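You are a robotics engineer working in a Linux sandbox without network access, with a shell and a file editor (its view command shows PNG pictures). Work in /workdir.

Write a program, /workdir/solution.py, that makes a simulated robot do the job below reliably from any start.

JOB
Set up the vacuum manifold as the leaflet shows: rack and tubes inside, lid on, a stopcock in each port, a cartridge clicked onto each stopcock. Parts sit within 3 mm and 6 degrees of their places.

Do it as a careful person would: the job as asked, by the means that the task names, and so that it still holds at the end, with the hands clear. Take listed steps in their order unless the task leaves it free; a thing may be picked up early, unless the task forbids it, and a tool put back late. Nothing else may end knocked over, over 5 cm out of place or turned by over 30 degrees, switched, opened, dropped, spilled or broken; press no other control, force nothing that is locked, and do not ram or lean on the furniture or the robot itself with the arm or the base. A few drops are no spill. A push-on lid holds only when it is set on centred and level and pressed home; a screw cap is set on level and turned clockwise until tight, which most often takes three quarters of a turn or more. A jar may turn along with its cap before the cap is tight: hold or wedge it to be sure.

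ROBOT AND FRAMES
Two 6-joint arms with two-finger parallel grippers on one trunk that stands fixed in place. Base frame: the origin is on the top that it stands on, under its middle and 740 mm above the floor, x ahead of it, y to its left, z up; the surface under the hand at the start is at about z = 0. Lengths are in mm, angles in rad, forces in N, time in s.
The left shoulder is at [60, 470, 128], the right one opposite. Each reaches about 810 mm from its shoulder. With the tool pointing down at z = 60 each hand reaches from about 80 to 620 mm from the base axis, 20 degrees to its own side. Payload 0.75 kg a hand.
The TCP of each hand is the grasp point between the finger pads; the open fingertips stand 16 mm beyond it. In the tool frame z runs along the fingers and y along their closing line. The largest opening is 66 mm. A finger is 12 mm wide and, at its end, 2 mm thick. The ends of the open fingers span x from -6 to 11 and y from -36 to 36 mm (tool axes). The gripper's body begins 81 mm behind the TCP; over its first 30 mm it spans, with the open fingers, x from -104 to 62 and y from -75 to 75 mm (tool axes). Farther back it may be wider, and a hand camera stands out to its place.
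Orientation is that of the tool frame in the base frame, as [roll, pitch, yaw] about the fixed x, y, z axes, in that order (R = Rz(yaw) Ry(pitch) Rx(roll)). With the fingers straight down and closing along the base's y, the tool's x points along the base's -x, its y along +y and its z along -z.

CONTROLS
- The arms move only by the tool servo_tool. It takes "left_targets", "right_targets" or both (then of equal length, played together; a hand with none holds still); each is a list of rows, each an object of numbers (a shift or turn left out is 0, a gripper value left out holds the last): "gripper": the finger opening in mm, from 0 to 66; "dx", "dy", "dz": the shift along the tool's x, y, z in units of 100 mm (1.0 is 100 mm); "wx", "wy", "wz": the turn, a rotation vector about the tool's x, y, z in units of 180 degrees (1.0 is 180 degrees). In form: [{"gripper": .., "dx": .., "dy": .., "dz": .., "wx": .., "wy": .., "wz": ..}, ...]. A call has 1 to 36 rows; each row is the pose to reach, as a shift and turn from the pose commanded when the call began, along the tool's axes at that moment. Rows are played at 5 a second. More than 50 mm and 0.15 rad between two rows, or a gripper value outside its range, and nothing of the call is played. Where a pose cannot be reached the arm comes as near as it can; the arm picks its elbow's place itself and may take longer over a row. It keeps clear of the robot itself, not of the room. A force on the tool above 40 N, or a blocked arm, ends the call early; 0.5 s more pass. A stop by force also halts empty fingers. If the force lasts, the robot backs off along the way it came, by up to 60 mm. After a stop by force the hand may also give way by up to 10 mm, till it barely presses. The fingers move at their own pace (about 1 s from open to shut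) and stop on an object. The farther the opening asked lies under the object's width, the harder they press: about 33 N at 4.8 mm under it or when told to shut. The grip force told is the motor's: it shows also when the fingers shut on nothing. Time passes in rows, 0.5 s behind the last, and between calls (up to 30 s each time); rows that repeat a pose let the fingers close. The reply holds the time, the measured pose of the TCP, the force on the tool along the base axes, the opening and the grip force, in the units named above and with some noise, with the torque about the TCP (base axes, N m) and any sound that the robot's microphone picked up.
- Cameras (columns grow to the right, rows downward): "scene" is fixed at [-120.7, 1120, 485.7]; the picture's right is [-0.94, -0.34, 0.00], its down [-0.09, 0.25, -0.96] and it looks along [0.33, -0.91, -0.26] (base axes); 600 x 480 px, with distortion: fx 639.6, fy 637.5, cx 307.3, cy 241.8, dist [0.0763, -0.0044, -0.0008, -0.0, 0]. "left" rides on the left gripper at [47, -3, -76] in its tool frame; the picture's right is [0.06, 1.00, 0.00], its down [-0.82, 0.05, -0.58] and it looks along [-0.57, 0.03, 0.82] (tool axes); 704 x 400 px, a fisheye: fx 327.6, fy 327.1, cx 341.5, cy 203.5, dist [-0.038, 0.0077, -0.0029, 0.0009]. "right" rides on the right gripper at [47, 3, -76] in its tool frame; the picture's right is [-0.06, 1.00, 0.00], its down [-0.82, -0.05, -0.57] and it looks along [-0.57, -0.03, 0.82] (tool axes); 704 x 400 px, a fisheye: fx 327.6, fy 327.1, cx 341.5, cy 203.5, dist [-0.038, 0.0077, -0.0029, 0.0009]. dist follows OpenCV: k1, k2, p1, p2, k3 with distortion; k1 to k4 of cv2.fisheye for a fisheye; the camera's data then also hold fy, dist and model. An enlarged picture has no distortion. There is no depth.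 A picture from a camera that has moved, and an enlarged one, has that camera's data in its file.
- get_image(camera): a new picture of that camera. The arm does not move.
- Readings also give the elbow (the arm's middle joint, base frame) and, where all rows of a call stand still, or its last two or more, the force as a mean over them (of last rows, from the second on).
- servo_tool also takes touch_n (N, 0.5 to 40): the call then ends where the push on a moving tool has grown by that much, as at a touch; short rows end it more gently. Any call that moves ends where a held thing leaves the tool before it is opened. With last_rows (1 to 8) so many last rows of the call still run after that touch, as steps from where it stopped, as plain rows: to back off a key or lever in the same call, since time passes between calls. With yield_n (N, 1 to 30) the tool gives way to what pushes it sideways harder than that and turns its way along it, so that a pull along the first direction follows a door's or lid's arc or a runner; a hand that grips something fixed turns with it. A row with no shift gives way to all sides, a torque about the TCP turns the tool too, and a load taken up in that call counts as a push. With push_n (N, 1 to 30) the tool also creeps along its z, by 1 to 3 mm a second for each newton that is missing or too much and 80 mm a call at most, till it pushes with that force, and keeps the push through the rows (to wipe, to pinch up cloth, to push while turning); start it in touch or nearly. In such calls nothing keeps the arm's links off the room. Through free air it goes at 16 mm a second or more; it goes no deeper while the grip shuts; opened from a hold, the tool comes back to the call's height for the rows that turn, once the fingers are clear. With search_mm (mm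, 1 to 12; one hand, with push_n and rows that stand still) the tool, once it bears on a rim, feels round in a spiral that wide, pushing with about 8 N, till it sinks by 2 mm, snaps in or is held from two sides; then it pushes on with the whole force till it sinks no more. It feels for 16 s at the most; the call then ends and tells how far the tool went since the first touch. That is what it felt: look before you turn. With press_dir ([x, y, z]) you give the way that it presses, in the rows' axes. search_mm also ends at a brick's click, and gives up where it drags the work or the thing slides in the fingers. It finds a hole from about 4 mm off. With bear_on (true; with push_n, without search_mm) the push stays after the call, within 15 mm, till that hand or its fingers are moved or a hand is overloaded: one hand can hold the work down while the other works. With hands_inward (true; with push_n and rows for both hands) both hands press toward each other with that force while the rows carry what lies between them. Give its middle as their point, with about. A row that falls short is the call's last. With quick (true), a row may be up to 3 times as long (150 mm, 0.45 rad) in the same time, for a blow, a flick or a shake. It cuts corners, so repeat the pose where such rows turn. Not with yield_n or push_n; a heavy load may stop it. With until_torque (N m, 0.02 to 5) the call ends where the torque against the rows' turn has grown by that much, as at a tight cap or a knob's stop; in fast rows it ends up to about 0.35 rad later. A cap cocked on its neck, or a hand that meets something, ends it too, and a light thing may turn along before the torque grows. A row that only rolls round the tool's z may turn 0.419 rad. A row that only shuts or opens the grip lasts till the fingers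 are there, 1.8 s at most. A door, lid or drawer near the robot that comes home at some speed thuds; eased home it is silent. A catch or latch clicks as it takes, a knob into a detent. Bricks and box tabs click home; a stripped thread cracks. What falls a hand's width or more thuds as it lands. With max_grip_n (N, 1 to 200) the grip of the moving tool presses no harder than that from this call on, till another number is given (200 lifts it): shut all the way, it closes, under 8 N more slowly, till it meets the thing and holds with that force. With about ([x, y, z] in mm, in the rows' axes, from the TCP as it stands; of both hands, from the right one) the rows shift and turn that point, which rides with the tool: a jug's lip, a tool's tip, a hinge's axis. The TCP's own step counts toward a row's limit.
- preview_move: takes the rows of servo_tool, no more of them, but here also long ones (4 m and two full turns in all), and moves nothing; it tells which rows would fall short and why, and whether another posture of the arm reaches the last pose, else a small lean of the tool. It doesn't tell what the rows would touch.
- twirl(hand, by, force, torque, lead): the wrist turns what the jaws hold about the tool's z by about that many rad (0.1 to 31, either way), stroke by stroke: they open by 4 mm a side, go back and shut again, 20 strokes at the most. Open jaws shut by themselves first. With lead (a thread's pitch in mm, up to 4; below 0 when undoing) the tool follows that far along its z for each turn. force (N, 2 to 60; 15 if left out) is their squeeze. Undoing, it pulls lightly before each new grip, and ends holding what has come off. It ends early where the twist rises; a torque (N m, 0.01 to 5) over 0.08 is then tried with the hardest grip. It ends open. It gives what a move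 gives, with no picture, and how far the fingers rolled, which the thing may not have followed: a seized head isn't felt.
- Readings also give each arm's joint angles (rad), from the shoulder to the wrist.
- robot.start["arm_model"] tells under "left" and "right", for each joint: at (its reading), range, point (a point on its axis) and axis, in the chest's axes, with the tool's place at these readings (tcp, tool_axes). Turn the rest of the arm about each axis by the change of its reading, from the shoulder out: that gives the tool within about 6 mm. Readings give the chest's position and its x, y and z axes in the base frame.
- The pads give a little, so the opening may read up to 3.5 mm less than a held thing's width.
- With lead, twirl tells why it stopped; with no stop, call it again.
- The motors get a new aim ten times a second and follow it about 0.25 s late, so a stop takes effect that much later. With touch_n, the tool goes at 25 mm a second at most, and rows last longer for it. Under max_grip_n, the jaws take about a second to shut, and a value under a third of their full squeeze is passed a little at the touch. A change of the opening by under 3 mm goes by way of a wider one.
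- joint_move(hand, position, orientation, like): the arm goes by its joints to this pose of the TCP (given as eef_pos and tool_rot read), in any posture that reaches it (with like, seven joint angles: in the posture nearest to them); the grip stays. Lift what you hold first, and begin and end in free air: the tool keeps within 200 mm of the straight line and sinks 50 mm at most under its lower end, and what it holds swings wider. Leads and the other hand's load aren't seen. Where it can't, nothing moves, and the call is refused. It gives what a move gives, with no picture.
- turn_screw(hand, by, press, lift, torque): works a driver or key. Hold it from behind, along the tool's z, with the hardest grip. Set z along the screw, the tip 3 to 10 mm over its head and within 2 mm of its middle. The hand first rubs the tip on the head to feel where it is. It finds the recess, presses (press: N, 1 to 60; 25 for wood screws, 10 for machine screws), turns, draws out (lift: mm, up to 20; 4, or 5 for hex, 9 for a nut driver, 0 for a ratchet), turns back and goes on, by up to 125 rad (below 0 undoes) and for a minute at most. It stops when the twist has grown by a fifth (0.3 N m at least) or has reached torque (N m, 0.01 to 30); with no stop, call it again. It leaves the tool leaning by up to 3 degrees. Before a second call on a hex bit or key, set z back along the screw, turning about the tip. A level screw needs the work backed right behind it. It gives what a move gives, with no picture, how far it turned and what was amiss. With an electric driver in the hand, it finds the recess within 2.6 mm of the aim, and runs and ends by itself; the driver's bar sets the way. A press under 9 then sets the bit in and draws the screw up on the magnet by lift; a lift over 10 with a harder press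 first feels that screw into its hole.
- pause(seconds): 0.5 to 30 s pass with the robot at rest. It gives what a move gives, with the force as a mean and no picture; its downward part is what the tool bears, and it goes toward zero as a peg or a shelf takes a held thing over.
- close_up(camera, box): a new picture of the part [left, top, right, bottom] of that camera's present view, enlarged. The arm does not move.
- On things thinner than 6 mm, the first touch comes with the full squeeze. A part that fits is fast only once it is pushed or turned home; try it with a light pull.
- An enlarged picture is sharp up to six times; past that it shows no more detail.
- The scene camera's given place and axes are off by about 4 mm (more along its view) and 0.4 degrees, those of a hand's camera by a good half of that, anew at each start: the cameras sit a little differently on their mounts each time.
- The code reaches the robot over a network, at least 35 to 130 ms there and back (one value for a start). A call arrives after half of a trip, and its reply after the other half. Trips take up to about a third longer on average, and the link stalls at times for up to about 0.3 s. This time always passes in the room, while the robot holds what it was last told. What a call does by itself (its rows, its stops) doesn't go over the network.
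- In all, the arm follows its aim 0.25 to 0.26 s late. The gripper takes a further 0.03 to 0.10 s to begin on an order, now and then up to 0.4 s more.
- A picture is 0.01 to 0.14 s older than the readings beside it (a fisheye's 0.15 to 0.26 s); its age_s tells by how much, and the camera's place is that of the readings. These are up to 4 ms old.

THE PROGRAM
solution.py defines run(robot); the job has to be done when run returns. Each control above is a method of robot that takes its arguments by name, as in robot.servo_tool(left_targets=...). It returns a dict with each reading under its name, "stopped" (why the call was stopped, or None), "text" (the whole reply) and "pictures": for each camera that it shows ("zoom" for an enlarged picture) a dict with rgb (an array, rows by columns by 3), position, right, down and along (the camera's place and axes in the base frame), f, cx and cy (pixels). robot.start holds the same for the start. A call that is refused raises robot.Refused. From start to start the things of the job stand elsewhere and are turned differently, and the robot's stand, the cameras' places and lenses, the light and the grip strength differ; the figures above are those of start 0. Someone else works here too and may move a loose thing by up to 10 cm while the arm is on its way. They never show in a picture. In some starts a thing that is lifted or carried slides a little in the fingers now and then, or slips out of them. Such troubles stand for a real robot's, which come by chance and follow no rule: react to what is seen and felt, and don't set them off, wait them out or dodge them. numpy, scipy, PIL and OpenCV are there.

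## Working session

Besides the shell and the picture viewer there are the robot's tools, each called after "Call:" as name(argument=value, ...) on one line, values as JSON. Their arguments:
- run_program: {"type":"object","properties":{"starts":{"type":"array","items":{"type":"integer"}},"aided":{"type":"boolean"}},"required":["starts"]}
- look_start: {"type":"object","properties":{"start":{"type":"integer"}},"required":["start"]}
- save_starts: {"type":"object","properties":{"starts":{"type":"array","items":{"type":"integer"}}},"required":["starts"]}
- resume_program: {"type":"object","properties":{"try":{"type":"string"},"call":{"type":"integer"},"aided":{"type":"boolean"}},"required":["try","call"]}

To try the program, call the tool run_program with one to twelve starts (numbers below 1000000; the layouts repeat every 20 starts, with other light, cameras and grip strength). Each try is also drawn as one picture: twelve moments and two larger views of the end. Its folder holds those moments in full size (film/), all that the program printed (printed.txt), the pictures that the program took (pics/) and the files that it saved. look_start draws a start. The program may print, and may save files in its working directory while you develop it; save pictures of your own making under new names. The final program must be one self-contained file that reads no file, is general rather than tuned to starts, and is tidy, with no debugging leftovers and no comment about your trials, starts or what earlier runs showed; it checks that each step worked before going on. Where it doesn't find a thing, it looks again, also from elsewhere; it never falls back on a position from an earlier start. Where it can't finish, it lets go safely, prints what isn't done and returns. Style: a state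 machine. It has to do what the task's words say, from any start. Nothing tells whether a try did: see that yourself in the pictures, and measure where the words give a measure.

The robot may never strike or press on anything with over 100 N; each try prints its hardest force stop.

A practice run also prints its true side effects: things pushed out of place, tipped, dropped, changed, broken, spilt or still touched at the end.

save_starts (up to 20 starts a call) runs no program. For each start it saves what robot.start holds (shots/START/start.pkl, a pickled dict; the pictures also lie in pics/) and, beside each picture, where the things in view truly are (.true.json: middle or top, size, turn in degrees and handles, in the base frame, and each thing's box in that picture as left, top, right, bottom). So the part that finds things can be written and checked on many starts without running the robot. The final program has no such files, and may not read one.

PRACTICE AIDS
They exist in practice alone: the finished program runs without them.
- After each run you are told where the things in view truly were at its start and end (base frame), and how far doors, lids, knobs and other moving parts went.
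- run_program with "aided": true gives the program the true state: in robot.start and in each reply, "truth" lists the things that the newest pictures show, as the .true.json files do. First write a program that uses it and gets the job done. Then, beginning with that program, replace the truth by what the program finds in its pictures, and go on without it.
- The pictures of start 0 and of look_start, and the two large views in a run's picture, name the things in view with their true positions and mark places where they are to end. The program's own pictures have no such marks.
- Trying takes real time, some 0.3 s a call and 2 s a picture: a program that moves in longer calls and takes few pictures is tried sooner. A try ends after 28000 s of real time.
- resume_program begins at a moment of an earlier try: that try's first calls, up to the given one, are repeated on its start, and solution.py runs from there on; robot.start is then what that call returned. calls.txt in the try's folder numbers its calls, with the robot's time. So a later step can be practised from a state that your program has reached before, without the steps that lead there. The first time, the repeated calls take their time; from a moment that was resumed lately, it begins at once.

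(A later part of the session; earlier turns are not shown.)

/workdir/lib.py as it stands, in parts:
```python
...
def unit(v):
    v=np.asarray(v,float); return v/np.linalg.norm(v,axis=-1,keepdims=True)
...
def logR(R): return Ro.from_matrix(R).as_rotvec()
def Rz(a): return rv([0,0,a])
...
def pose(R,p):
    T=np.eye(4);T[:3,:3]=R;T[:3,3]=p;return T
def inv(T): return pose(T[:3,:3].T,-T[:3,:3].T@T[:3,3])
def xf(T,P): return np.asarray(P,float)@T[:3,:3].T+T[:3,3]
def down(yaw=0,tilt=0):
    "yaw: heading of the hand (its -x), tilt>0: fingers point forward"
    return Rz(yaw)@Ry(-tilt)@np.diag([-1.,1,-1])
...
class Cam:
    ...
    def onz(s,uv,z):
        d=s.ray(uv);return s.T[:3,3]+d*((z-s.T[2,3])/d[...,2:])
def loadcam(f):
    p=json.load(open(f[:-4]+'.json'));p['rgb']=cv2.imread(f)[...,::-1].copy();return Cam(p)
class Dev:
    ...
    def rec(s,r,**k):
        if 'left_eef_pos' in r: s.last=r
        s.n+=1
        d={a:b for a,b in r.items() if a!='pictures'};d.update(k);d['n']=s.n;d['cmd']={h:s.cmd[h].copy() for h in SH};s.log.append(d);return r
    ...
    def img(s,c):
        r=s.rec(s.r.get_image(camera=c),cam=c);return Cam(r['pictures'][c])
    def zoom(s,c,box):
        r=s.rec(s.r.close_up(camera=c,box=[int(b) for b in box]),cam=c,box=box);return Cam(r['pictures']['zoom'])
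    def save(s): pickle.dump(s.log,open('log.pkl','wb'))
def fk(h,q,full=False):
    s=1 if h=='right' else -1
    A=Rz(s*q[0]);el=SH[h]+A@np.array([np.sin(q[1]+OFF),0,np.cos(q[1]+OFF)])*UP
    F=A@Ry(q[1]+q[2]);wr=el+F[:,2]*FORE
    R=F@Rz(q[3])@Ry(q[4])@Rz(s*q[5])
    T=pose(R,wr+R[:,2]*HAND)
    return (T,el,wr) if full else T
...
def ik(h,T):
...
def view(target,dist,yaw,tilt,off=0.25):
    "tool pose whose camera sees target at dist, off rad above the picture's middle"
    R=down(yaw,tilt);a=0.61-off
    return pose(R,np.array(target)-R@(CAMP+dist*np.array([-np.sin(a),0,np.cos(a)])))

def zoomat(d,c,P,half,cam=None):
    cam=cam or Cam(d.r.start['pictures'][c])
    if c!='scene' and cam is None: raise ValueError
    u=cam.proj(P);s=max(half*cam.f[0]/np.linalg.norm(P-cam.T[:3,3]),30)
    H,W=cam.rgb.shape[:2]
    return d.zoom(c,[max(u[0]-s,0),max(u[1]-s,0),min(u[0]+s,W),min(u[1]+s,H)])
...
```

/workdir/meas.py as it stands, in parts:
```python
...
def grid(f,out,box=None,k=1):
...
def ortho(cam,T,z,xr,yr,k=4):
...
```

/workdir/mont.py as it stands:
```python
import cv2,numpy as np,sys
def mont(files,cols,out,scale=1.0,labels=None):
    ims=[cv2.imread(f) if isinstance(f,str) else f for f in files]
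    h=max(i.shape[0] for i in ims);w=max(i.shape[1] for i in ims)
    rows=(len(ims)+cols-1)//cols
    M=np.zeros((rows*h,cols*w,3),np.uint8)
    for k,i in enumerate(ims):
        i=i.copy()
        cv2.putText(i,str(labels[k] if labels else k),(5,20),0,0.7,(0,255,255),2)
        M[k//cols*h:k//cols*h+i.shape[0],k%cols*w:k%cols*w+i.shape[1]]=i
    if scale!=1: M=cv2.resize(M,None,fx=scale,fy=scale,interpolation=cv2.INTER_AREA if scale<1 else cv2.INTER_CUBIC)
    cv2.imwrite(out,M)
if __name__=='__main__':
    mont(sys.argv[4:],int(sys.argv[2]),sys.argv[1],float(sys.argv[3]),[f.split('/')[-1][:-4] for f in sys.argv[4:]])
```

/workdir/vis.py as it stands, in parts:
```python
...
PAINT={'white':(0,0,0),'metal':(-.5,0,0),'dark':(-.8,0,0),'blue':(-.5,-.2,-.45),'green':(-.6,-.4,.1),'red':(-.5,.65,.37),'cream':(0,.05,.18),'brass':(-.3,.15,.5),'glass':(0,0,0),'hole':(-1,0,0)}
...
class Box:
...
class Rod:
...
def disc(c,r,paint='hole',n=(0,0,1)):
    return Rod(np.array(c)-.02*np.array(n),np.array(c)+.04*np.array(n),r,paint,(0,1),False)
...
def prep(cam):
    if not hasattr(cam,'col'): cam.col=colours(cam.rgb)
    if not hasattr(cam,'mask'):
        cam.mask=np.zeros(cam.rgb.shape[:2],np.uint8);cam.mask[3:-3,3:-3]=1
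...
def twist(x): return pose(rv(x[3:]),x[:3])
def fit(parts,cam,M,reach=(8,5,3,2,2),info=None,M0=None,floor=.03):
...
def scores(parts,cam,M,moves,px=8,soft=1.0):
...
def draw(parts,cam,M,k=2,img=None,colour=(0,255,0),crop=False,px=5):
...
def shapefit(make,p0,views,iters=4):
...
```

View /workdir/v/a.png

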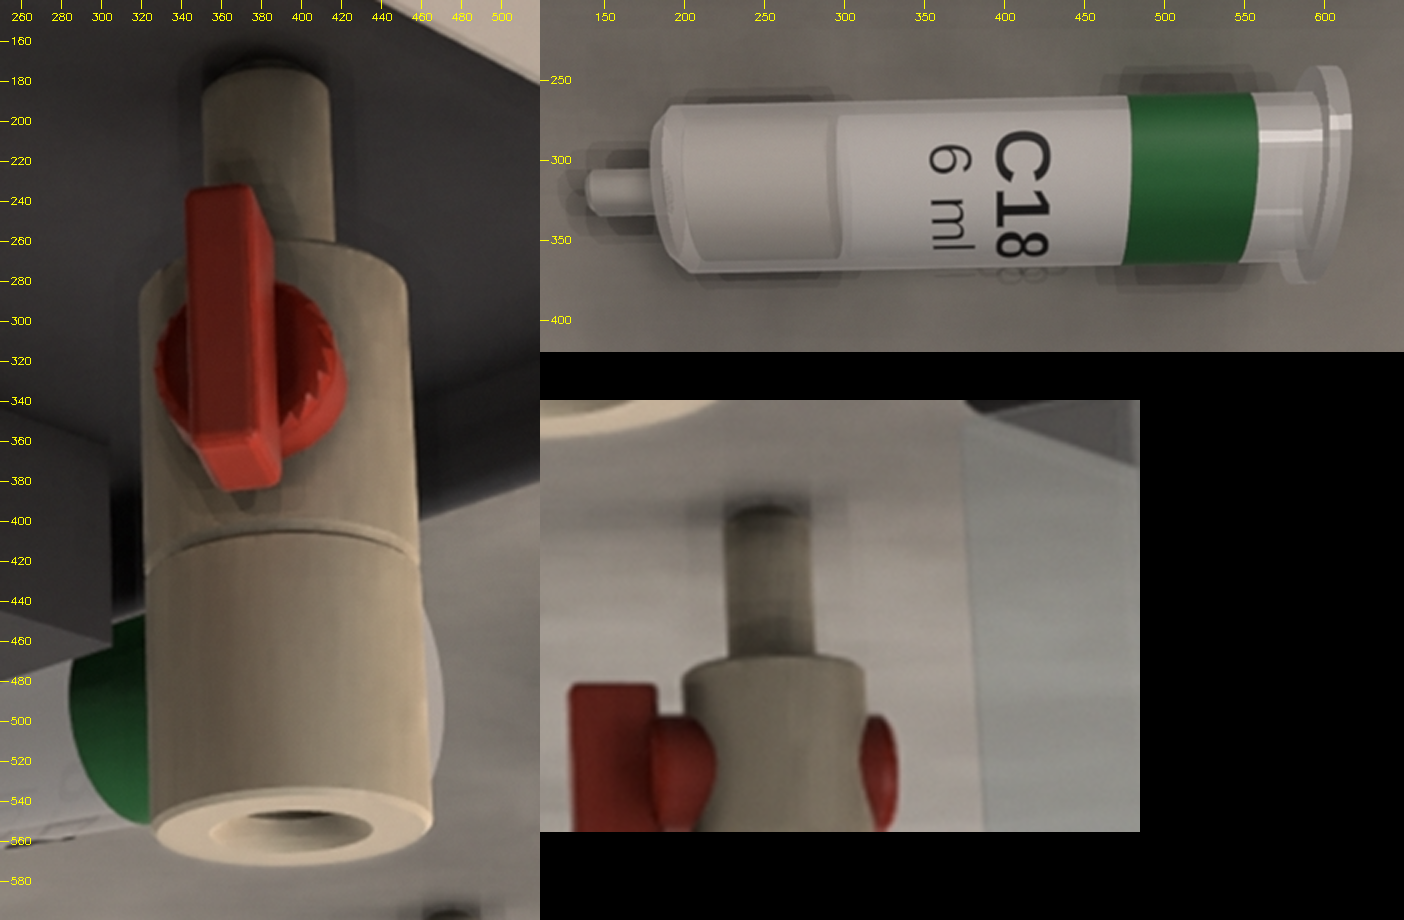

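```bash
cd /workdir && cat > solution.py <<'E'
import sys; sys.path.insert(0,'/workdir')
from lib import *
def run(robot):
    d=Dev(robot)
    t=time.time()
    try: go(d)
    finally: d.save(); print('real',time.time()-t)
def jm(d,h,T):
    q=ik(h,T)
    if q is None or fk(h,q,True)[1][1]<-535: print('no ik',T[:3,3]);return False
    d.rec(d.r.joint_move(hand=h,position=T[:3,3].tolist(),orientation=Ro.from_matrix(T[:3,:3]).as_euler('xyz').tolist()));d.cmd[h]=T;return True
def look(d,h,P,dist,yaw,tilt,halves,off=0.3):
    T=view(P,dist,yaw,tilt,off)
    q=ik(h,T)
    if q is None or fk(h,q,True)[1][1]<-535: print('no ik',P,yaw,tilt);return
    A=d.cmd[h].copy();A[2,3]=max(A[2,3],170);B=T.copy();B[2,3]=max(B[2,3],170)
    d.go(h,A);d.go(h,B);d.go(h,T,hold=2);c=d.img(h)
    for k in halves: zoomat(d,h,np.array(P,float),k,c)
def go(d):
    jm(d,'left',pose(down(0),[330,400,250]));jm(d,'right',pose(down(0.3),[330,-330,250]))
    S=[420,-30,19];C=[646,-400,9]
    for P,k in (([350,-280,10],200),([350,270,30],200),([600,0,120],260),([0,0,200],300)): zoomat(d,'scene',np.array(P,float),k)
    look(d,'right',[350,-280,10],380,0.3,0,[200],.4)
    look(d,'right',[400,-280,10],280,1.57,0.5,[130],0.1)
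    look(d,'right',[400,-280,10],300,0.0,0.5,[130],0.1)
    look(d,'right',[600,0,120],450,0.5,0.5,[280],0.0)
    look(d,'right',[600,0,120],450,1.2,0.7,[280],0.0)
    S=[447,-467,19]
    for yaw,tilt in((0,0),(0,.6),(.8,.4),(-.8,.3),(1.6,0),(2.5,-.1),(-2.2,-.1)): look(d,'right',S,150,yaw,tilt,[28])
    S=[135,-295,10]
    look(d,'right',S,190,1.2,-.2,[45]);look(d,'right',S,190,2.2,0,[45]);look(d,'right',S,190,0,-.1,[45])
    C=[400,-460,9]
    for yaw,tilt in((0,0),(0,.6),(1.3,0),(-1.3,0)): look(d,'right',C,160,yaw,tilt,[50])
    d.go('right',pose(down(0),[520,-470,150]),hold=2)
    for g in (66,40,24,12,0):
        d.go('right',d.cmd['right'],grip=g,hold=6);d.zoom('right',[180,60,500,380]);d.zoom('right',[341-g*1.8-50,90,341+g*1.8+50,190+g])
    d.go('right',pose(down(0.3),[330,-380,250]),grip=66)
    look(d,'left',[350,270,30],380,-0.3,0,[200],.4)
    look(d,'left',[400,270,30],280,-1.57,0.5,[130],0.1)
    look(d,'left',[400,270,30],320,0,0.6,[130],0.1)
    look(d,'left',[365,270,70],180,0,0,[50],0.3)
    look(d,'left',[600,0,120],450,-0.5,0.5,[280],0.0)
    look(d,'left',[0,0,200],450,-2.0,0.9,[280],0.0)
E
```

```text
(no output)
```

Call:
run_program(starts=[2])

```text
start 2: the program crashed; ended at 68 s after 66 calls; force stops 0; side effects: none; picture: runs/009_start2/film.png
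truly, at the start (base frame, mm): vacuum tank middle [190.0, -66.0, 61.0], turned -174.0 degrees; collection rack middle [250.0, 270.0, 52.0], turned -90.0 degrees; collection tube middle [365.0, 332.0, 49.0], turned -90.0 degrees; collection tube middle [365.0, 270.0, 49.0], turned -90.0 degrees; collection tube middle [365.0, 208.0, 49.0], turned -90.0 degrees; collection tube middle [450.0, 332.0, 49.0], turned -90.0 degrees; collection tube middle [450.0, 270.0, 49.0], turned -90.0 degrees; collection tube middle [450.0, 208.0, 49.0], turned -90.0 degrees; manifold lid middle [245.0, -280.0, 24.0], turned -90.0 degrees; stopcock middle [482.0, -42.0, 19.0], turned 29.0 degrees; stopcock middle [420.0, -30.0, 19.0], turned 145.0 degrees; stopcock middle [138.0, -303.0, 5.0], turned -85.0 degrees; stopcock middle [131.0, -284.0, 19.0], turned 72.0 degrees; stopcock middle [332.0, -249.0, 23.0], turned -17.0 degrees; stopcock middle [447.0, -467.0, 19.0], turned 56.0 degrees; extraction cartridge middle [416.0, 39.0, 9.0], turned -5.0 degrees
truly, at the end (base frame, mm): vacuum tank middle [190.0, -66.0, 61.0], turned -174.0 degrees; collection rack middle [250.0, 270.0, 52.0], turned -90.0 degrees; collection tube middle [365.0, 332.0, 49.0], turned -90.0 degrees; collection tube middle [365.0, 270.0, 49.0], turned -90.0 degrees; collection tube middle [365.0, 208.0, 49.0], turned -90.0 degrees; collection tube middle [450.0, 332.0, 49.0], turned -90.0 degrees; collection tube middle [450.0, 270.0, 49.0], turned -90.0 degrees; collection tube middle [450.0, 208.0, 49.0], turned -90.0 degrees; manifold lid middle [245.0, -280.0, 24.0], turned -90.0 degrees; stopcock middle [482.0, -42.0, 19.0], turned 29.0 degrees; stopcock middle [420.0, -30.0, 19.0], turned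 145.0 degrees; stopcock middle [138.0, -303.0, 5.0], turned -85.0 degrees; stopcock middle [131.0, -284.0, 19.0], turned 72.0 degrees; stopcock middle [332.0, -249.0, 23.0], turned -17.0 degrees; stopcock middle [447.0, -467.0, 19.0], turned 56.0 degrees; extraction cartridge middle [416.0, 39.0, 9.0], turned -5.0 degrees
no ik [400, -280, 10] 0.0 0.5
real 115.31649541854858
Traceback (most recent call last):
  File "solution.py", line 6, in run
    try: go(d)
         ~~^^^
  File "solution.py", line 31, in go
    look(d,'right',S,190,1.2,-.2,[45]);look(d,'right',S,190,2.2,0,[45]);look(d,'right',S,190,0,-.1,[45])
    ~~~~^^^^^^^^^^^^^^^^^^^^^^^^^^^^^^
  File "solution.py", line 18, in look
    for k in halves: zoomat(d,h,np.array(P,float),k,c)
                     ~~~~~~^^^^^^^^^^^^^^^^^^^^^^^^^^^
  File "/workdir/lib.py", line 105, in zoomat
    return d.zoom(c,[max(u[0]-s,0),max(u[1]-s,0),min(u[0]+s,W),min(u[1]+s,H)])
           ~~~~~~^^^^^^^^^^^^^^^^^^^^^^^^^^^^^^^^^^^^^^^^^^^^^^^^^^^^^^^^^^^^^
  File "/workdir/lib.py", line 74, in zoom
    r=s.rec(s.r.close_up(camera=c,box=[int(b) for b in box]),cam=c,box=box);return Cam(r['pictures']['zoom'])
            ~~~~~~~~~~~~^^^^^^^^^^^^^^^^^^^^^^^^^^^^^^^^^^^^
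Refused: -165 is not a number from 0 to 400
```

```bash
cd /workdir && python3 - <<'E'
from lib import *
L=pickle.load(open('runs/009_start2/log.pkl','rb'))
for l in L[-8:]:
    if 'right_eef_pos' in l: print(l['n'],l['cmd']['right'][:3,3],l['right_eef_pos'],l['right_joint angles'],ik('right',l['cmd']['right']),l['text'][-300:].split('chest axes')[-1][60:])
E
ls runs/009_start2/pics/*zoom.png | xargs -n1 basename | tr '\n' ' '; python3 mont.py v/a.png 4 0.5 $(ls runs/009_start2/pics/*zoom.png)
```

```text
58 [ 442.35 -473.39  170.  ] [441.5, -464.4, 159.5] [0.023, 0.049, 0.0, 1.744, -0.017, 1.276, -3.053] [-0.05  0.05  1.7   0.09  1.33  2.13] 
59 [ 442.35 -473.39   85.39] [441.8, -464.2, 82.2] [0.023, 0.126, 0.0, 1.922, -0.019, 1.002, -3.053] [-0.05  0.14  1.89  0.1   1.06  2.1 ] 
62 [ 442.35 -473.39  170.  ] [438.2, -464.9, 155.1] [0.023, 0.049, 0.0, 1.759, -0.021, 1.272, -3.053] [-0.05  0.05  1.7   0.09  1.33  2.13] 
63 [ 138.66 -285.58  170.  ] [433.1, -110.1, 157.6] [0.731, 0.871, 0.0, 0.442, 0.103, 2.03, 0.559] [ 1.17 -0.37  2.16 -0.01  1.56 -0.03] 
64 [ 138.66 -285.58  115.03] [433.2, -109.2, 91.7] [0.731, 0.831, 0.0, 0.74, 0.098, 1.787, 0.543] [ 1.17 -0.31  2.3  -0.01  1.35 -0.03] 
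003_zoom.png 004_zoom.png 005_zoom.png 006_zoom.png 012_zoom.png 018_zoom.png 023_zoom.png 029_zoom.png 035_zoom.png 041_zoom.png 047_zoom.png 053_zoom.png 059_zoom.png 065_zoom.png 071_zoom.png 
```

View /workdir/v/a.png

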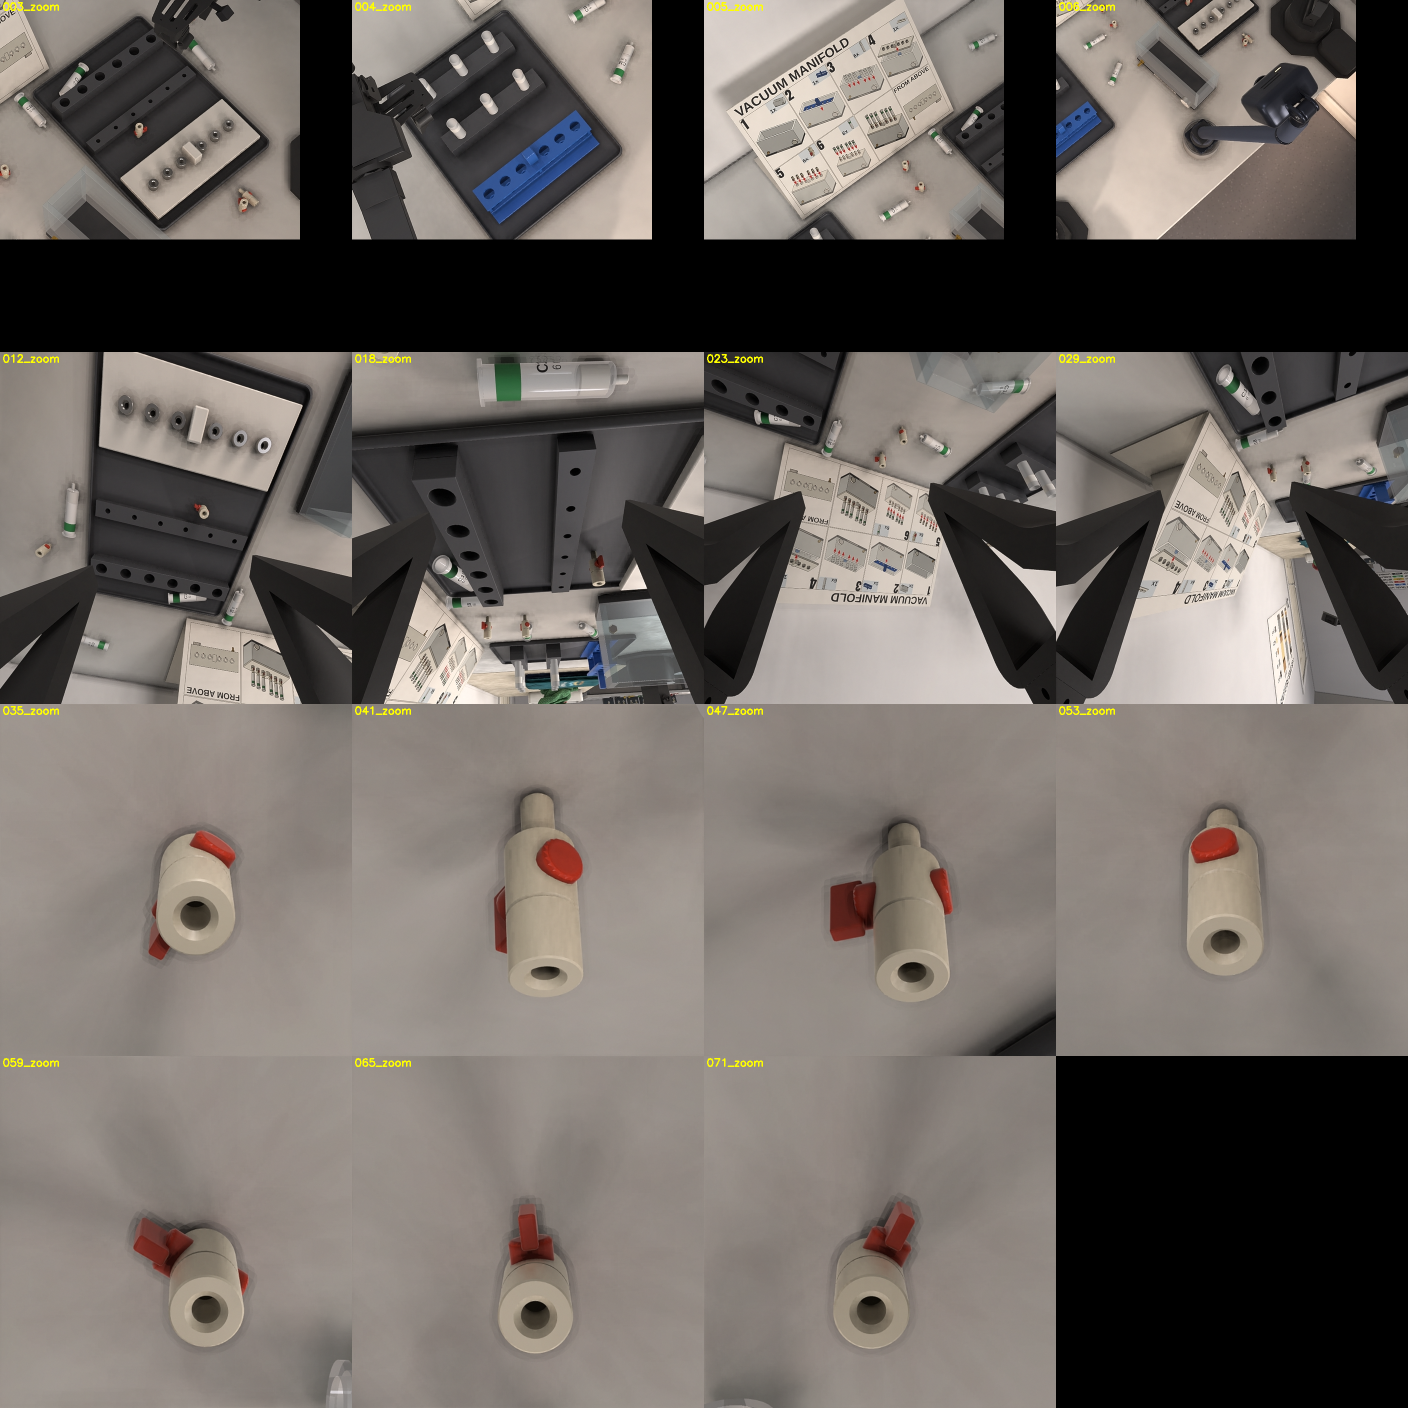

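```bash
cd /workdir && python3 - <<'E'
s=open('solution.py').read()
s=s.replace("    d.go(h,A);d.go(h,B);d.go(h,T,hold=2);c=d.img(h)","    d.go(h,A);jm(d,h,B);d.go(h,T,hold=2);c=d.img(h)")
a=s.index("    S=[420,-30,19]");b=s.index("    S=[135,-295,10]")
s=s[:a]+s[b:]
s=s.replace("C=[400,-460,9]","C=[395,-435,9]")
open('solution.py','w').write(s)
E
```

```text
(no output)
```

Call:
run_program(starts=[2])

```text
start 2: the program ran to its end; ended at 71 s after 74 calls; force stops 0; side effects: none; picture: runs/010_start2/film.png
truly, at the start (base frame, mm): vacuum tank middle [190.0, -66.0, 61.0], turned -174.0 degrees; collection rack middle [250.0, 270.0, 52.0], turned -90.0 degrees; collection tube middle [365.0, 332.0, 49.0], turned -90.0 degrees; collection tube middle [365.0, 270.0, 49.0], turned -90.0 degrees; collection tube middle [365.0, 208.0, 49.0], turned -90.0 degrees; collection tube middle [450.0, 332.0, 49.0], turned -90.0 degrees; collection tube middle [450.0, 270.0, 49.0], turned -90.0 degrees; collection tube middle [450.0, 208.0, 49.0], turned -90.0 degrees; manifold lid middle [245.0, -280.0, 24.0], turned -90.0 degrees; stopcock middle [482.0, -42.0, 19.0], turned 29.0 degrees; stopcock middle [420.0, -30.0, 19.0], turned 145.0 degrees; stopcock middle [138.0, -303.0, 5.0], turned -85.0 degrees; stopcock middle [131.0, -284.0, 19.0], turned 72.0 degrees; stopcock middle [332.0, -249.0, 23.0], turned -17.0 degrees; stopcock middle [447.0, -467.0, 19.0], turned 56.0 degrees; extraction cartridge middle [416.0, 39.0, 9.0], turned -5.0 degrees
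truly, at the end (base frame, mm): vacuum tank middle [190.0, -66.0, 61.0], turned -174.0 degrees; collection rack middle [250.0, 270.0, 52.0], turned -90.0 degrees; collection tube middle [365.0, 332.0, 49.0], turned -90.0 degrees; collection tube middle [365.0, 270.0, 49.0], turned -90.0 degrees; collection tube middle [365.0, 208.0, 49.0], turned -90.0 degrees; collection tube middle [450.0, 332.0, 49.0], turned -90.0 degrees; collection tube middle [450.0, 270.0, 49.0], turned -90.0 degrees; collection tube middle [450.0, 208.0, 49.0], turned -90.0 degrees; manifold lid middle [245.0, -280.0, 24.0], turned -90.0 degrees; stopcock middle [482.0, -42.0, 19.0], turned 29.0 degrees; stopcock middle [420.0, -30.0, 19.0], turned 145.0 degrees; stopcock middle [138.0, -303.0, 5.0], turned -85.0 degrees; stopcock middle [131.0, -284.0, 19.0], turned 72.0 degrees; stopcock middle [332.0, -249.0, 23.0], turned -17.0 degrees; stopcock middle [447.0, -467.0, 19.0], turned 56.0 degrees; extraction cartridge middle [416.0, 39.0, 9.0], turned -5.0 degrees
no ik [135, -295, 10] 2.2 0
no ik [135, -295, 10] 0 -0.1
real 136.20493078231812
```

```bash
cd /workdir && python3 mont.py v/a.png 5 0.42 $(ls runs/010_start2/pics/*zoom.png)
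```

```text
(no output)
```

View /workdir/v/a.png

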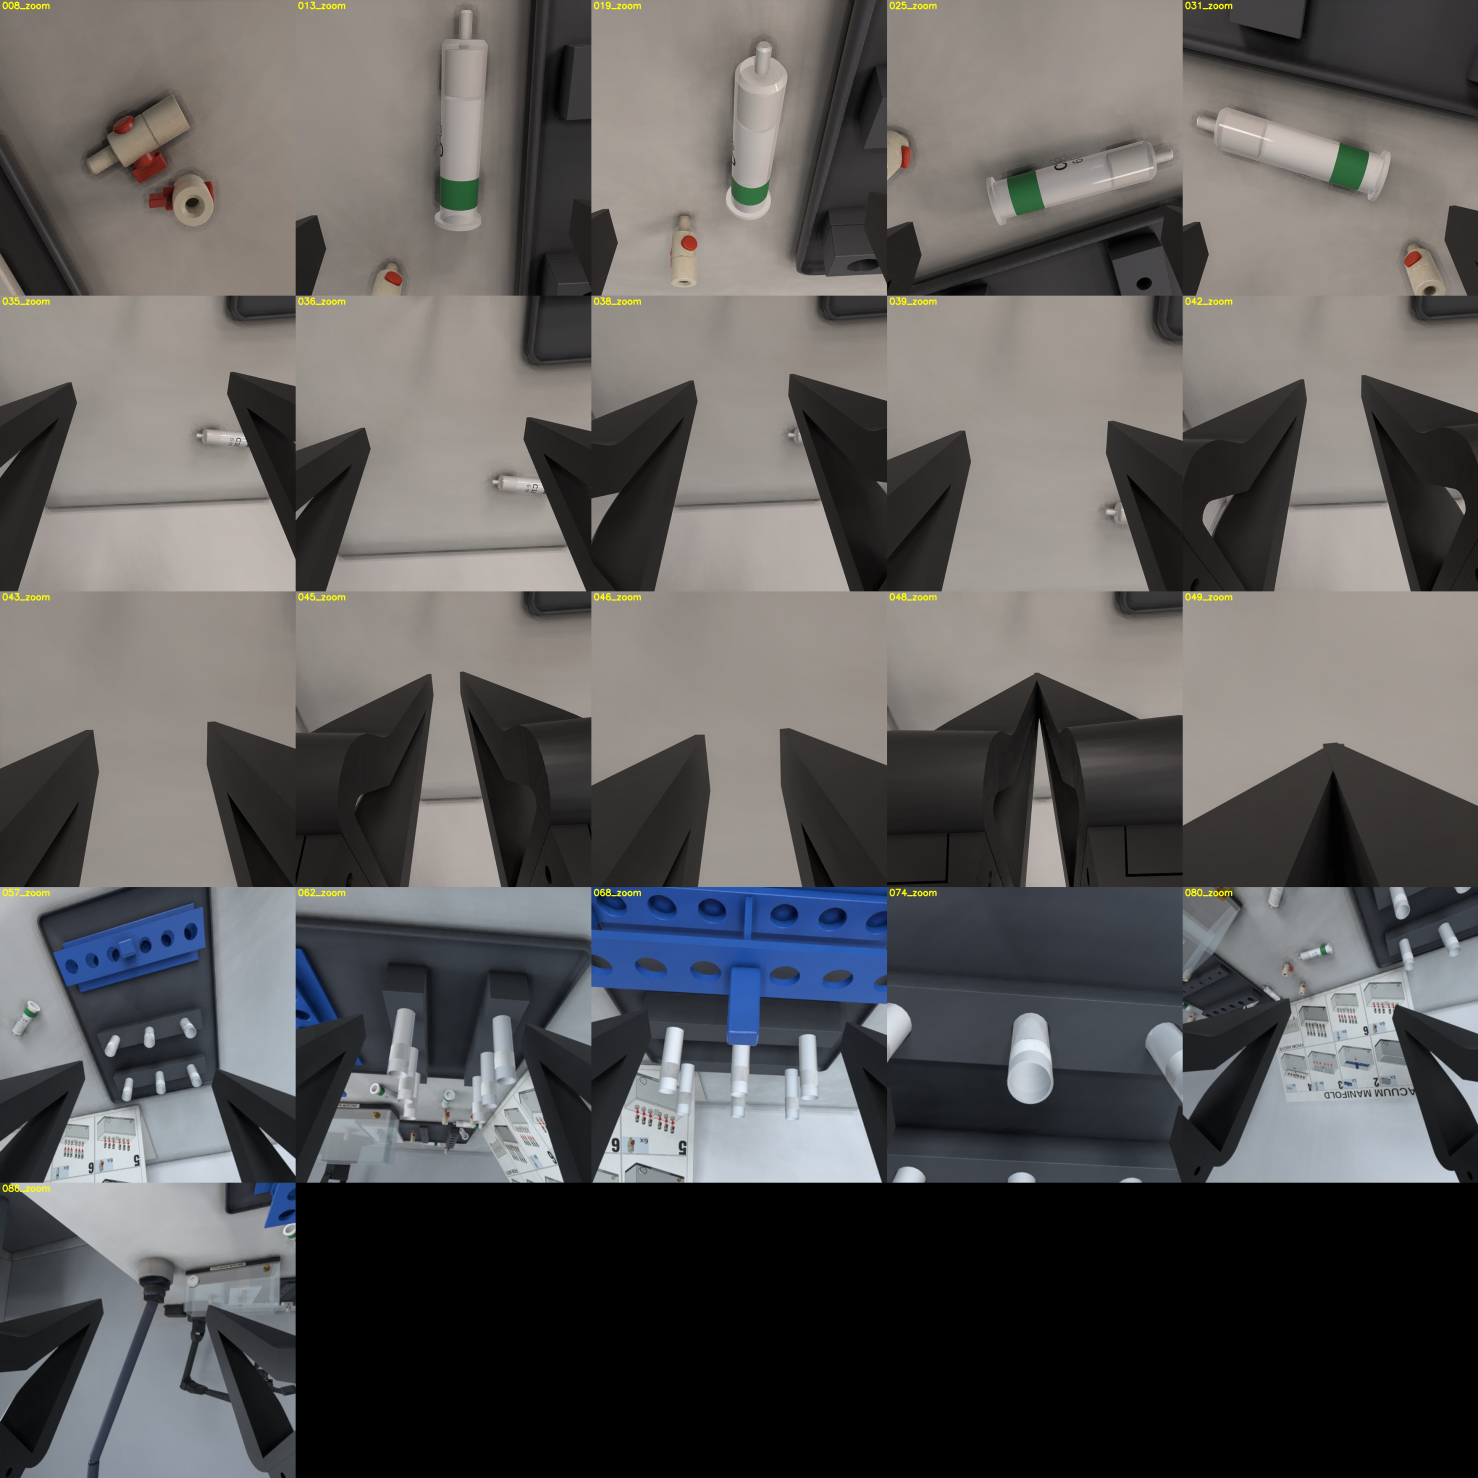

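```bash
cd /workdir && cat > an7.py <<'E'
from vis import *
from mont import mont
PAINT['cream']=(0,.08,.2)
def cock(rs=2.9,z1=10,z2=24,zh=17,rh=4,y0=7.2,y1=7.5,y2=13,bw=1.6,b0=11,b1=23,rc=3.5,rr=2.2,zc=35.2):
    return [Rod([0,0,0],[0,0,z1],rs,'cream',(1,0)),Rod([0,0,z1],[0,0,37],6,'cream'),Rod([0,y0,zh],[0,-y1,zh],rh,'red'),Box([-bw,-y2,b0],[bw,-y1,b1],'red',False),disc([0,0,37],rc,'cream')]
views=[]
for n in (35,41,47,53,59,65,71):
    c=loadcam(f'runs/009_start2/pics/0{n}_zoom.png');prep(c)
    best=None
    for yaw in (56,):
        M=inv(c.T)@pose(Rz(np.radians(yaw)),[447,-467,0])
        mv=np.array([twist([x,y,0,0,0,0]) for x in np.arange(-10,10,.5) for y in np.arange(-10,10,.5)])
        s=scores(cock(),c,M,mv,soft=3,px=15);M=mv[s.argmax()]@M
        M=fit(cock(),c,M,(20,12,8,5,3,2),np.diag(1/np.array([5,5,5,.05,.05,.08])**2),floor=.015)[0]
    views.append([c,M])
p0=[2.9,10,24,17,4,7.2,7.5,13,1.6,11,23,3.5]
p,sd=shapefit(cock,p0,views,6);print(p,sd)
for c,M in views: T=c.T@M;print(T[:3,3],np.degrees(logR(T[:3,:3])))
mont([draw(cock(*p),c,M,k=1.3,crop=True,px=7) for c,M in views],4,'v/a.png')
E
python3 an7.py
```

```text
[ 2.95 10.17 13.47 17.05  3.96  7.16  7.5  13.02  1.45 10.77 22.77  3.49] [0.02 0.03 1.21 0.04 0.01 0.02 0.02 0.03 0.02 0.21 0.07 0.01]
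[ 444.7  -464.02    2.49] [-0.75 -1.26 55.81]
[ 443.04 -465.18    2.77] [-0.17 -0.12 55.24]
[ 444.36 -463.32    2.33] [ 0.62 -3.03 57.49]
[ 445.44 -467.16   -2.6 ] [-0.36 -0.76 58.1 ]
[ 442.84 -463.38    1.68] [-0.27 -0.22 60.99]
[ 441.59 -463.46    1.73] [ 0.58 -0.24 55.85]
[ 441.75 -464.44    1.93] [ 0.64  0.05 55.19]
```

View /workdir/v/a.png

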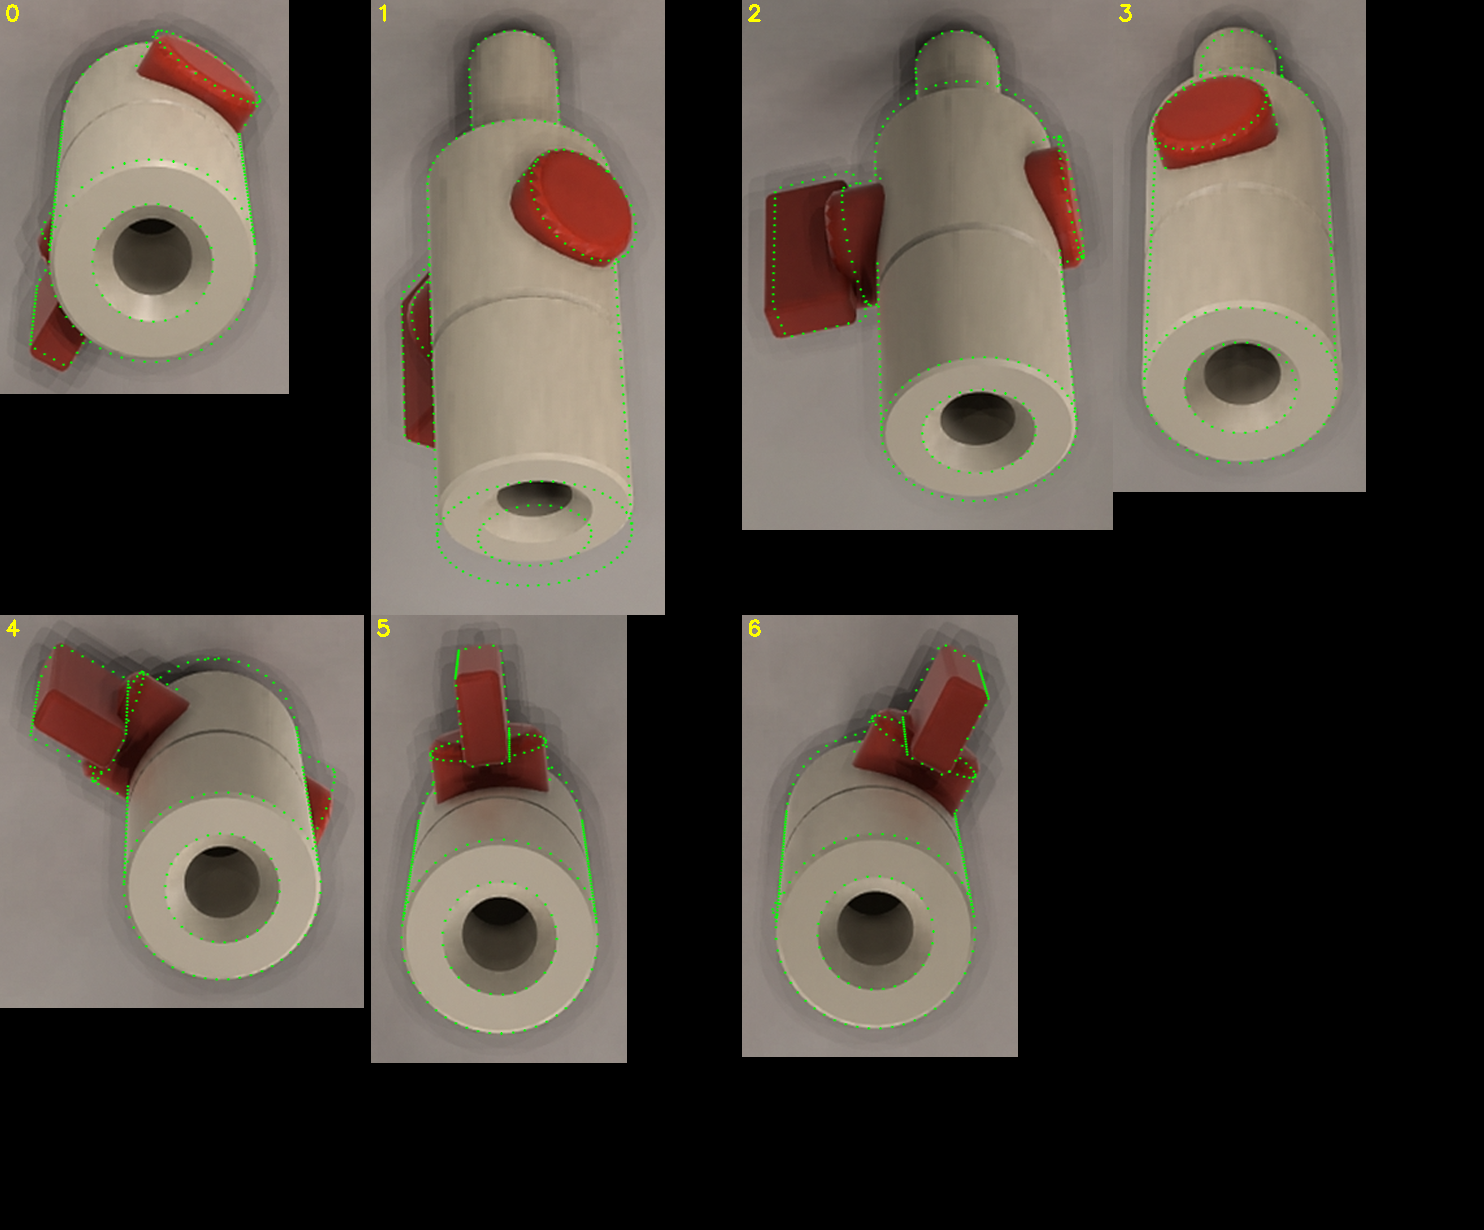

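```bash
cd /workdir && cat > an7.py <<'E'
from vis import *
from mont import mont
PAINT['cream']=(0,.08,.2)
def cock(L=36,rs=2.9,z1=10,zh=17,rh=4,y0=7.2,y1=7.5,y2=13,bw=1.45,b0=11,b1=23,rc=3.5,z2=23,rt=5.9):
    return [Rod([0,0,0],[0,0,z1],rs,'cream',(1,0)),Rod([0,0,z1],[0,0,z2],6,'cream',(1,1)),Rod([0,0,z2],[0,0,L],rt,'cream',(0,1)),Rod([0,y0,zh],[0,-y1,zh],rh,'red'),Box([-bw,-y2,b0],[bw,-y1,b1],'red',False),disc([0,0,L],rc,'cream')]
views=[]
for f,P,yaw in [(f'runs/009_start2/pics/0{n}_zoom.png',[445,-465,0],56) for n in (35,41,47,53,59,65,71)]+[('runs/006_start13/pics/033_zoom.png',[314,-199,4],-32)]:
    c=loadcam(f);prep(c)
    M=inv(c.T)@pose(Rz(np.radians(yaw)),P)
    mv=np.array([twist([x,y,0,0,0,0]) for x in np.arange(-20,20,.5) for y in np.arange(-20,20,.5)])
    s=scores(cock(),c,M,mv,soft=4,px=20);M=mv[s.argmax()]@M
    best=None
    for k in range(8):
        x=np.random.normal(0,1,6)*[.2,.2,.2,.03,.03,.03];A=M@twist([0,0,18,0,0,0])@twist(x)@twist([0,0,-18,0,0,0]);A[:3,3]*=1+np.random.normal(0,.02)
        A=fit(cock(),c,A,(20,12,8,5,3,2),np.diag(1/np.array([5,5,5,.05,.05,.08])**2),floor=.015)[0];q=scores(cock(),c,A,np.eye(4)[None],px=5)[0]
        if best is None or q>best[0]: best=q,A
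    views.append([c,best[1]])
p0=[36,2.9,10,17,4,7.2,7.5,13,1.45,11,23,3.5,23,5.9]
p,sd=shapefit(cock,p0,views,4);print(p,sd)
p,sd=shapefit(cock,p,views,4);print(p,sd)
for c,M in views: T=c.T@M;print(T[:3,3],np.degrees(logR(T[:3,:3])))
mont([draw(cock(*p),c,M,k=1.1,crop=True,px=7) for c,M in [views[i] for i in (1,2,3,4,7)]],5,'v/a.png')
E
python3 an7.py
```

```text
[35.17  2.89  9.64 16.67  3.89  7.22  7.65 13.14  1.37 10.88 22.54  3.48 22.36  5.98] [0.04 0.01 0.04 0.03 0.01 0.02 0.02 0.02 0.01 0.08 0.05 0.01 0.06 0.01]
[34.7   2.89  9.5  16.49  3.84  7.2   7.77 13.28  1.33 10.83 22.21  3.49 21.98  5.99] [0.03 0.01 0.04 0.03 0.01 0.02 0.02 0.02 0.01 0.06 0.04 0.01 0.06 0.01]
[ 444.12 -463.93    4.49] [-0.1  -0.38 55.67]
[ 439.95 -465.17    5.53] [ 1.14  2.81 55.75]
[ 442.76 -465.02    5.3 ] [ 0.   -0.88 54.53]
[ 443.26 -465.48    1.56] [ 1.49  0.51 54.27]
[ 442.86 -463.31    4.36] [ 0.14 -0.48 56.35]
[ 441.64 -463.53    4.15] [ 0.55 -0.25 56.06]
[ 441.99 -464.46    4.09] [ 0.39 -0.39 55.89]
[ 310.75 -197.04    6.53] [  1.09   0.78 -33.55]
```

View /workdir/v/a.png

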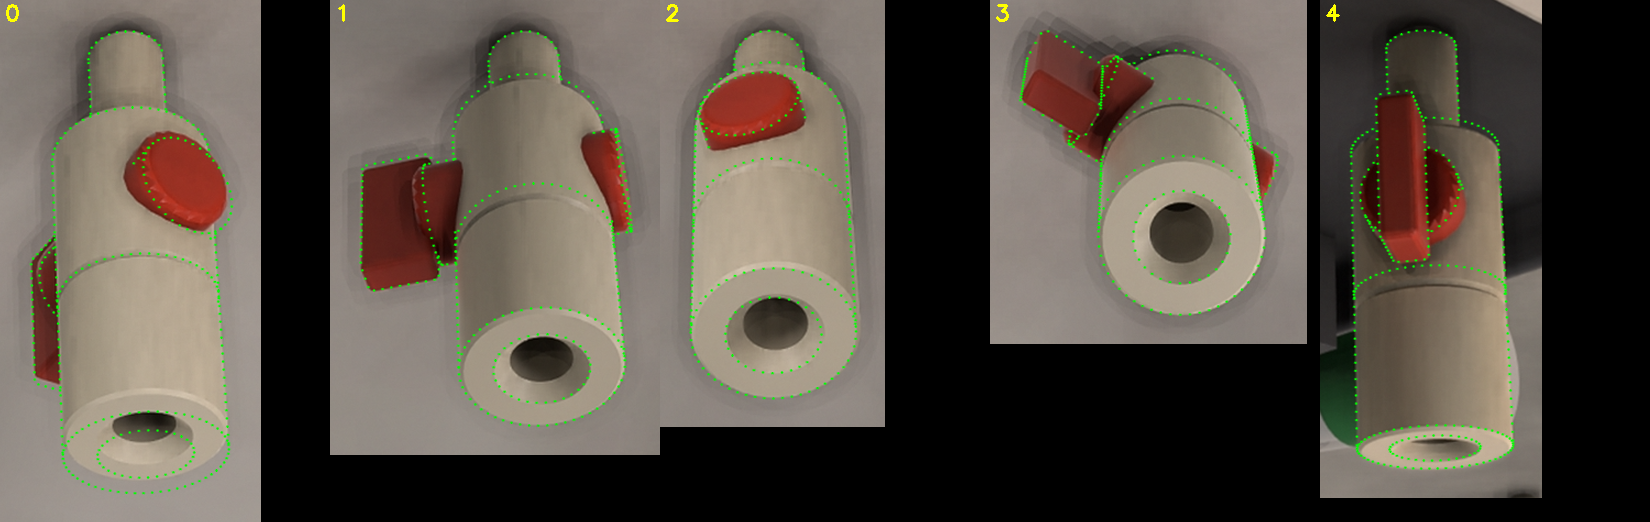

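```bash
cd /workdir && python3 -c "
from meas import *
grid('runs/010_start2/pics/008_zoom.png','v/b.png',[190,200,530,550],2)
grid('runs/010_start2/pics/031_zoom.png','v/c.png',[10,230,520,500],1.8)
grid('runs/010_start2/pics/019_zoom.png','v/d.png',[290,80,500,230],1.4)
a=cv2.imread('v/b.png');b=cv2.imread('v/c.png');c=cv2.imread('v/d.png')
M=np.zeros((a.shape[0],a.shape[1]+b.shape[1],3),np.uint8);M[:,:a.shape[1]]=a;M[:b.shape[0],a.shape[1]:]=b;M[488:488+c.shape[0],a.shape[1]:a.shape[1]+c.shape[1]]=c
cv2.imwrite('v/a.png',M)
for n in (8,31): print(json.load(open(f'runs/010_start2/pics/{n:03d}_zoom.json')))
"
```

```text
{'position': [122.1, -313.3, 198.7], 'right': [-0.9089, 0.4167, -0.0111], 'down': [0.3778, 0.8349, 0.4003], 'along': [0.1761, 0.3596, -0.9163], 'f': 1268.7, 'cx': 370.6, 'cy': 779.8, 'age_s': 0.176}
{'position': [383.1, -388.2, 159.5], 'right': [0.9778, 0.2094, -0.0057], 'down': [0.1747, -0.8, 0.574], 'along': [0.1156, -0.5622, -0.8189], 'f': 899.4, 'cx': 333.4, 'cy': 688.2, 'age_s': 0.17}
```

View /workdir/v/a.png

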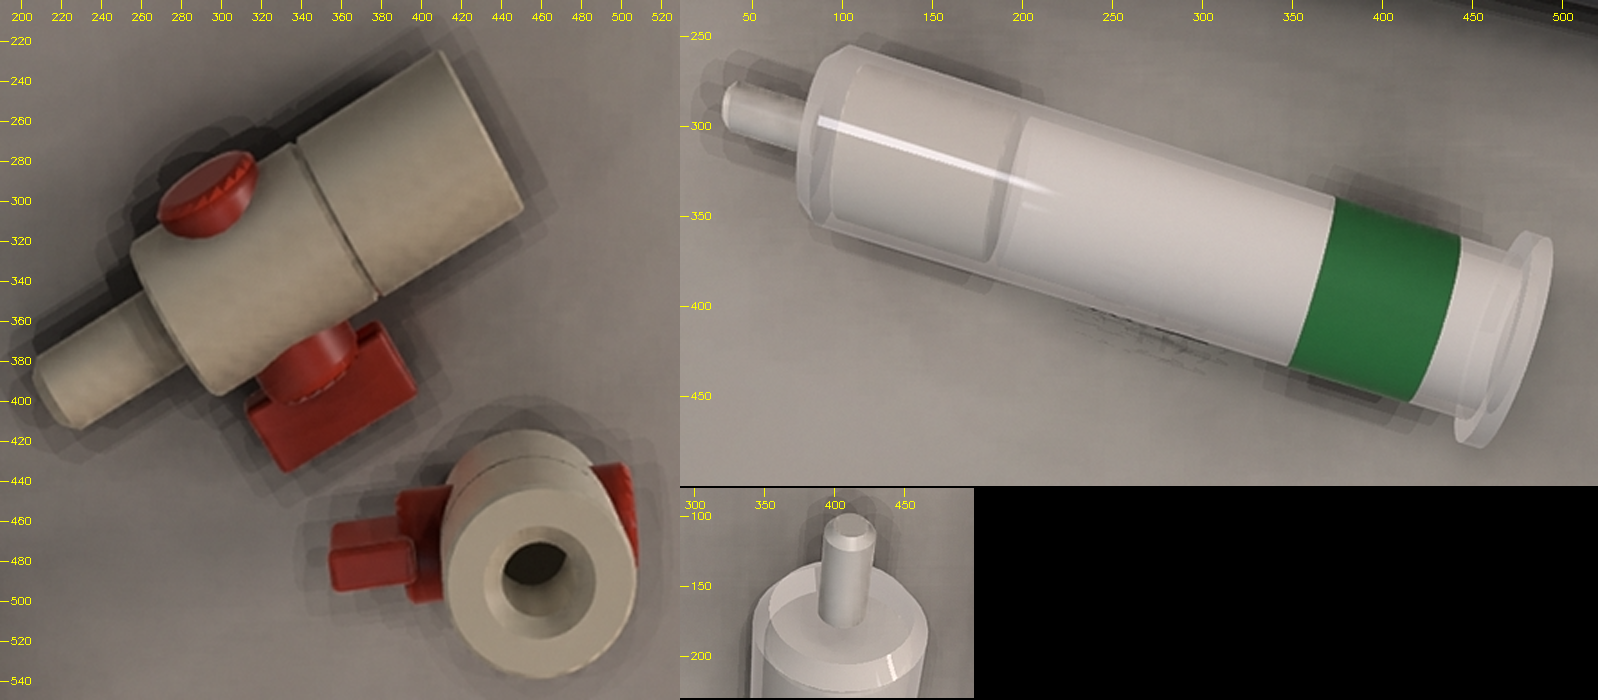

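```bash
cd /workdir && python3 - <<'E'
from meas import *
def side(f,a,b,z,xr,yr,k):
    c=loadcam(f);A=c.onz(a,z);B=c.onz(b,z);x=unit(B-A);v=unit(c.T[:3,3]-(A+B)/2);y=unit(np.cross(v,x));T=pose(np.c_[x,y,np.cross(x,y)],A)
    print(np.linalg.norm(B-A),xf(inv(T),c.T[:3,3]))
    im=ortho(c,T,0,xr,yr,k)
    for x in range(xr[0],xr[1]): cv2.line(im,((x-xr[0])*k,im.shape[0]),((x-xr[0])*k,im.shape[0]-(14 if x%5==0 else 6)),(0,255,255))
    return im
a=side('runs/010_start2/pics/008_zoom.png',[216,400],[431,264],8,[-2,41],[-12,10],20)
b=side('runs/010_start2/pics/031_zoom.png',[34,287],[476,420],11,[-2,78],[-12,12],20)
M=np.zeros((a.shape[0]+b.shape[0],b.shape[1],3),np.uint8);M[:a.shape[0],:a.shape[1]]=a;M[a.shape[0]:]=b;cv2.imwrite('v/a.png',M)
E
```

```text
35.89269928898235 [ 32.99   0.   190.84]
72.79056466951111 [ 36.86   0.   154.04]
```

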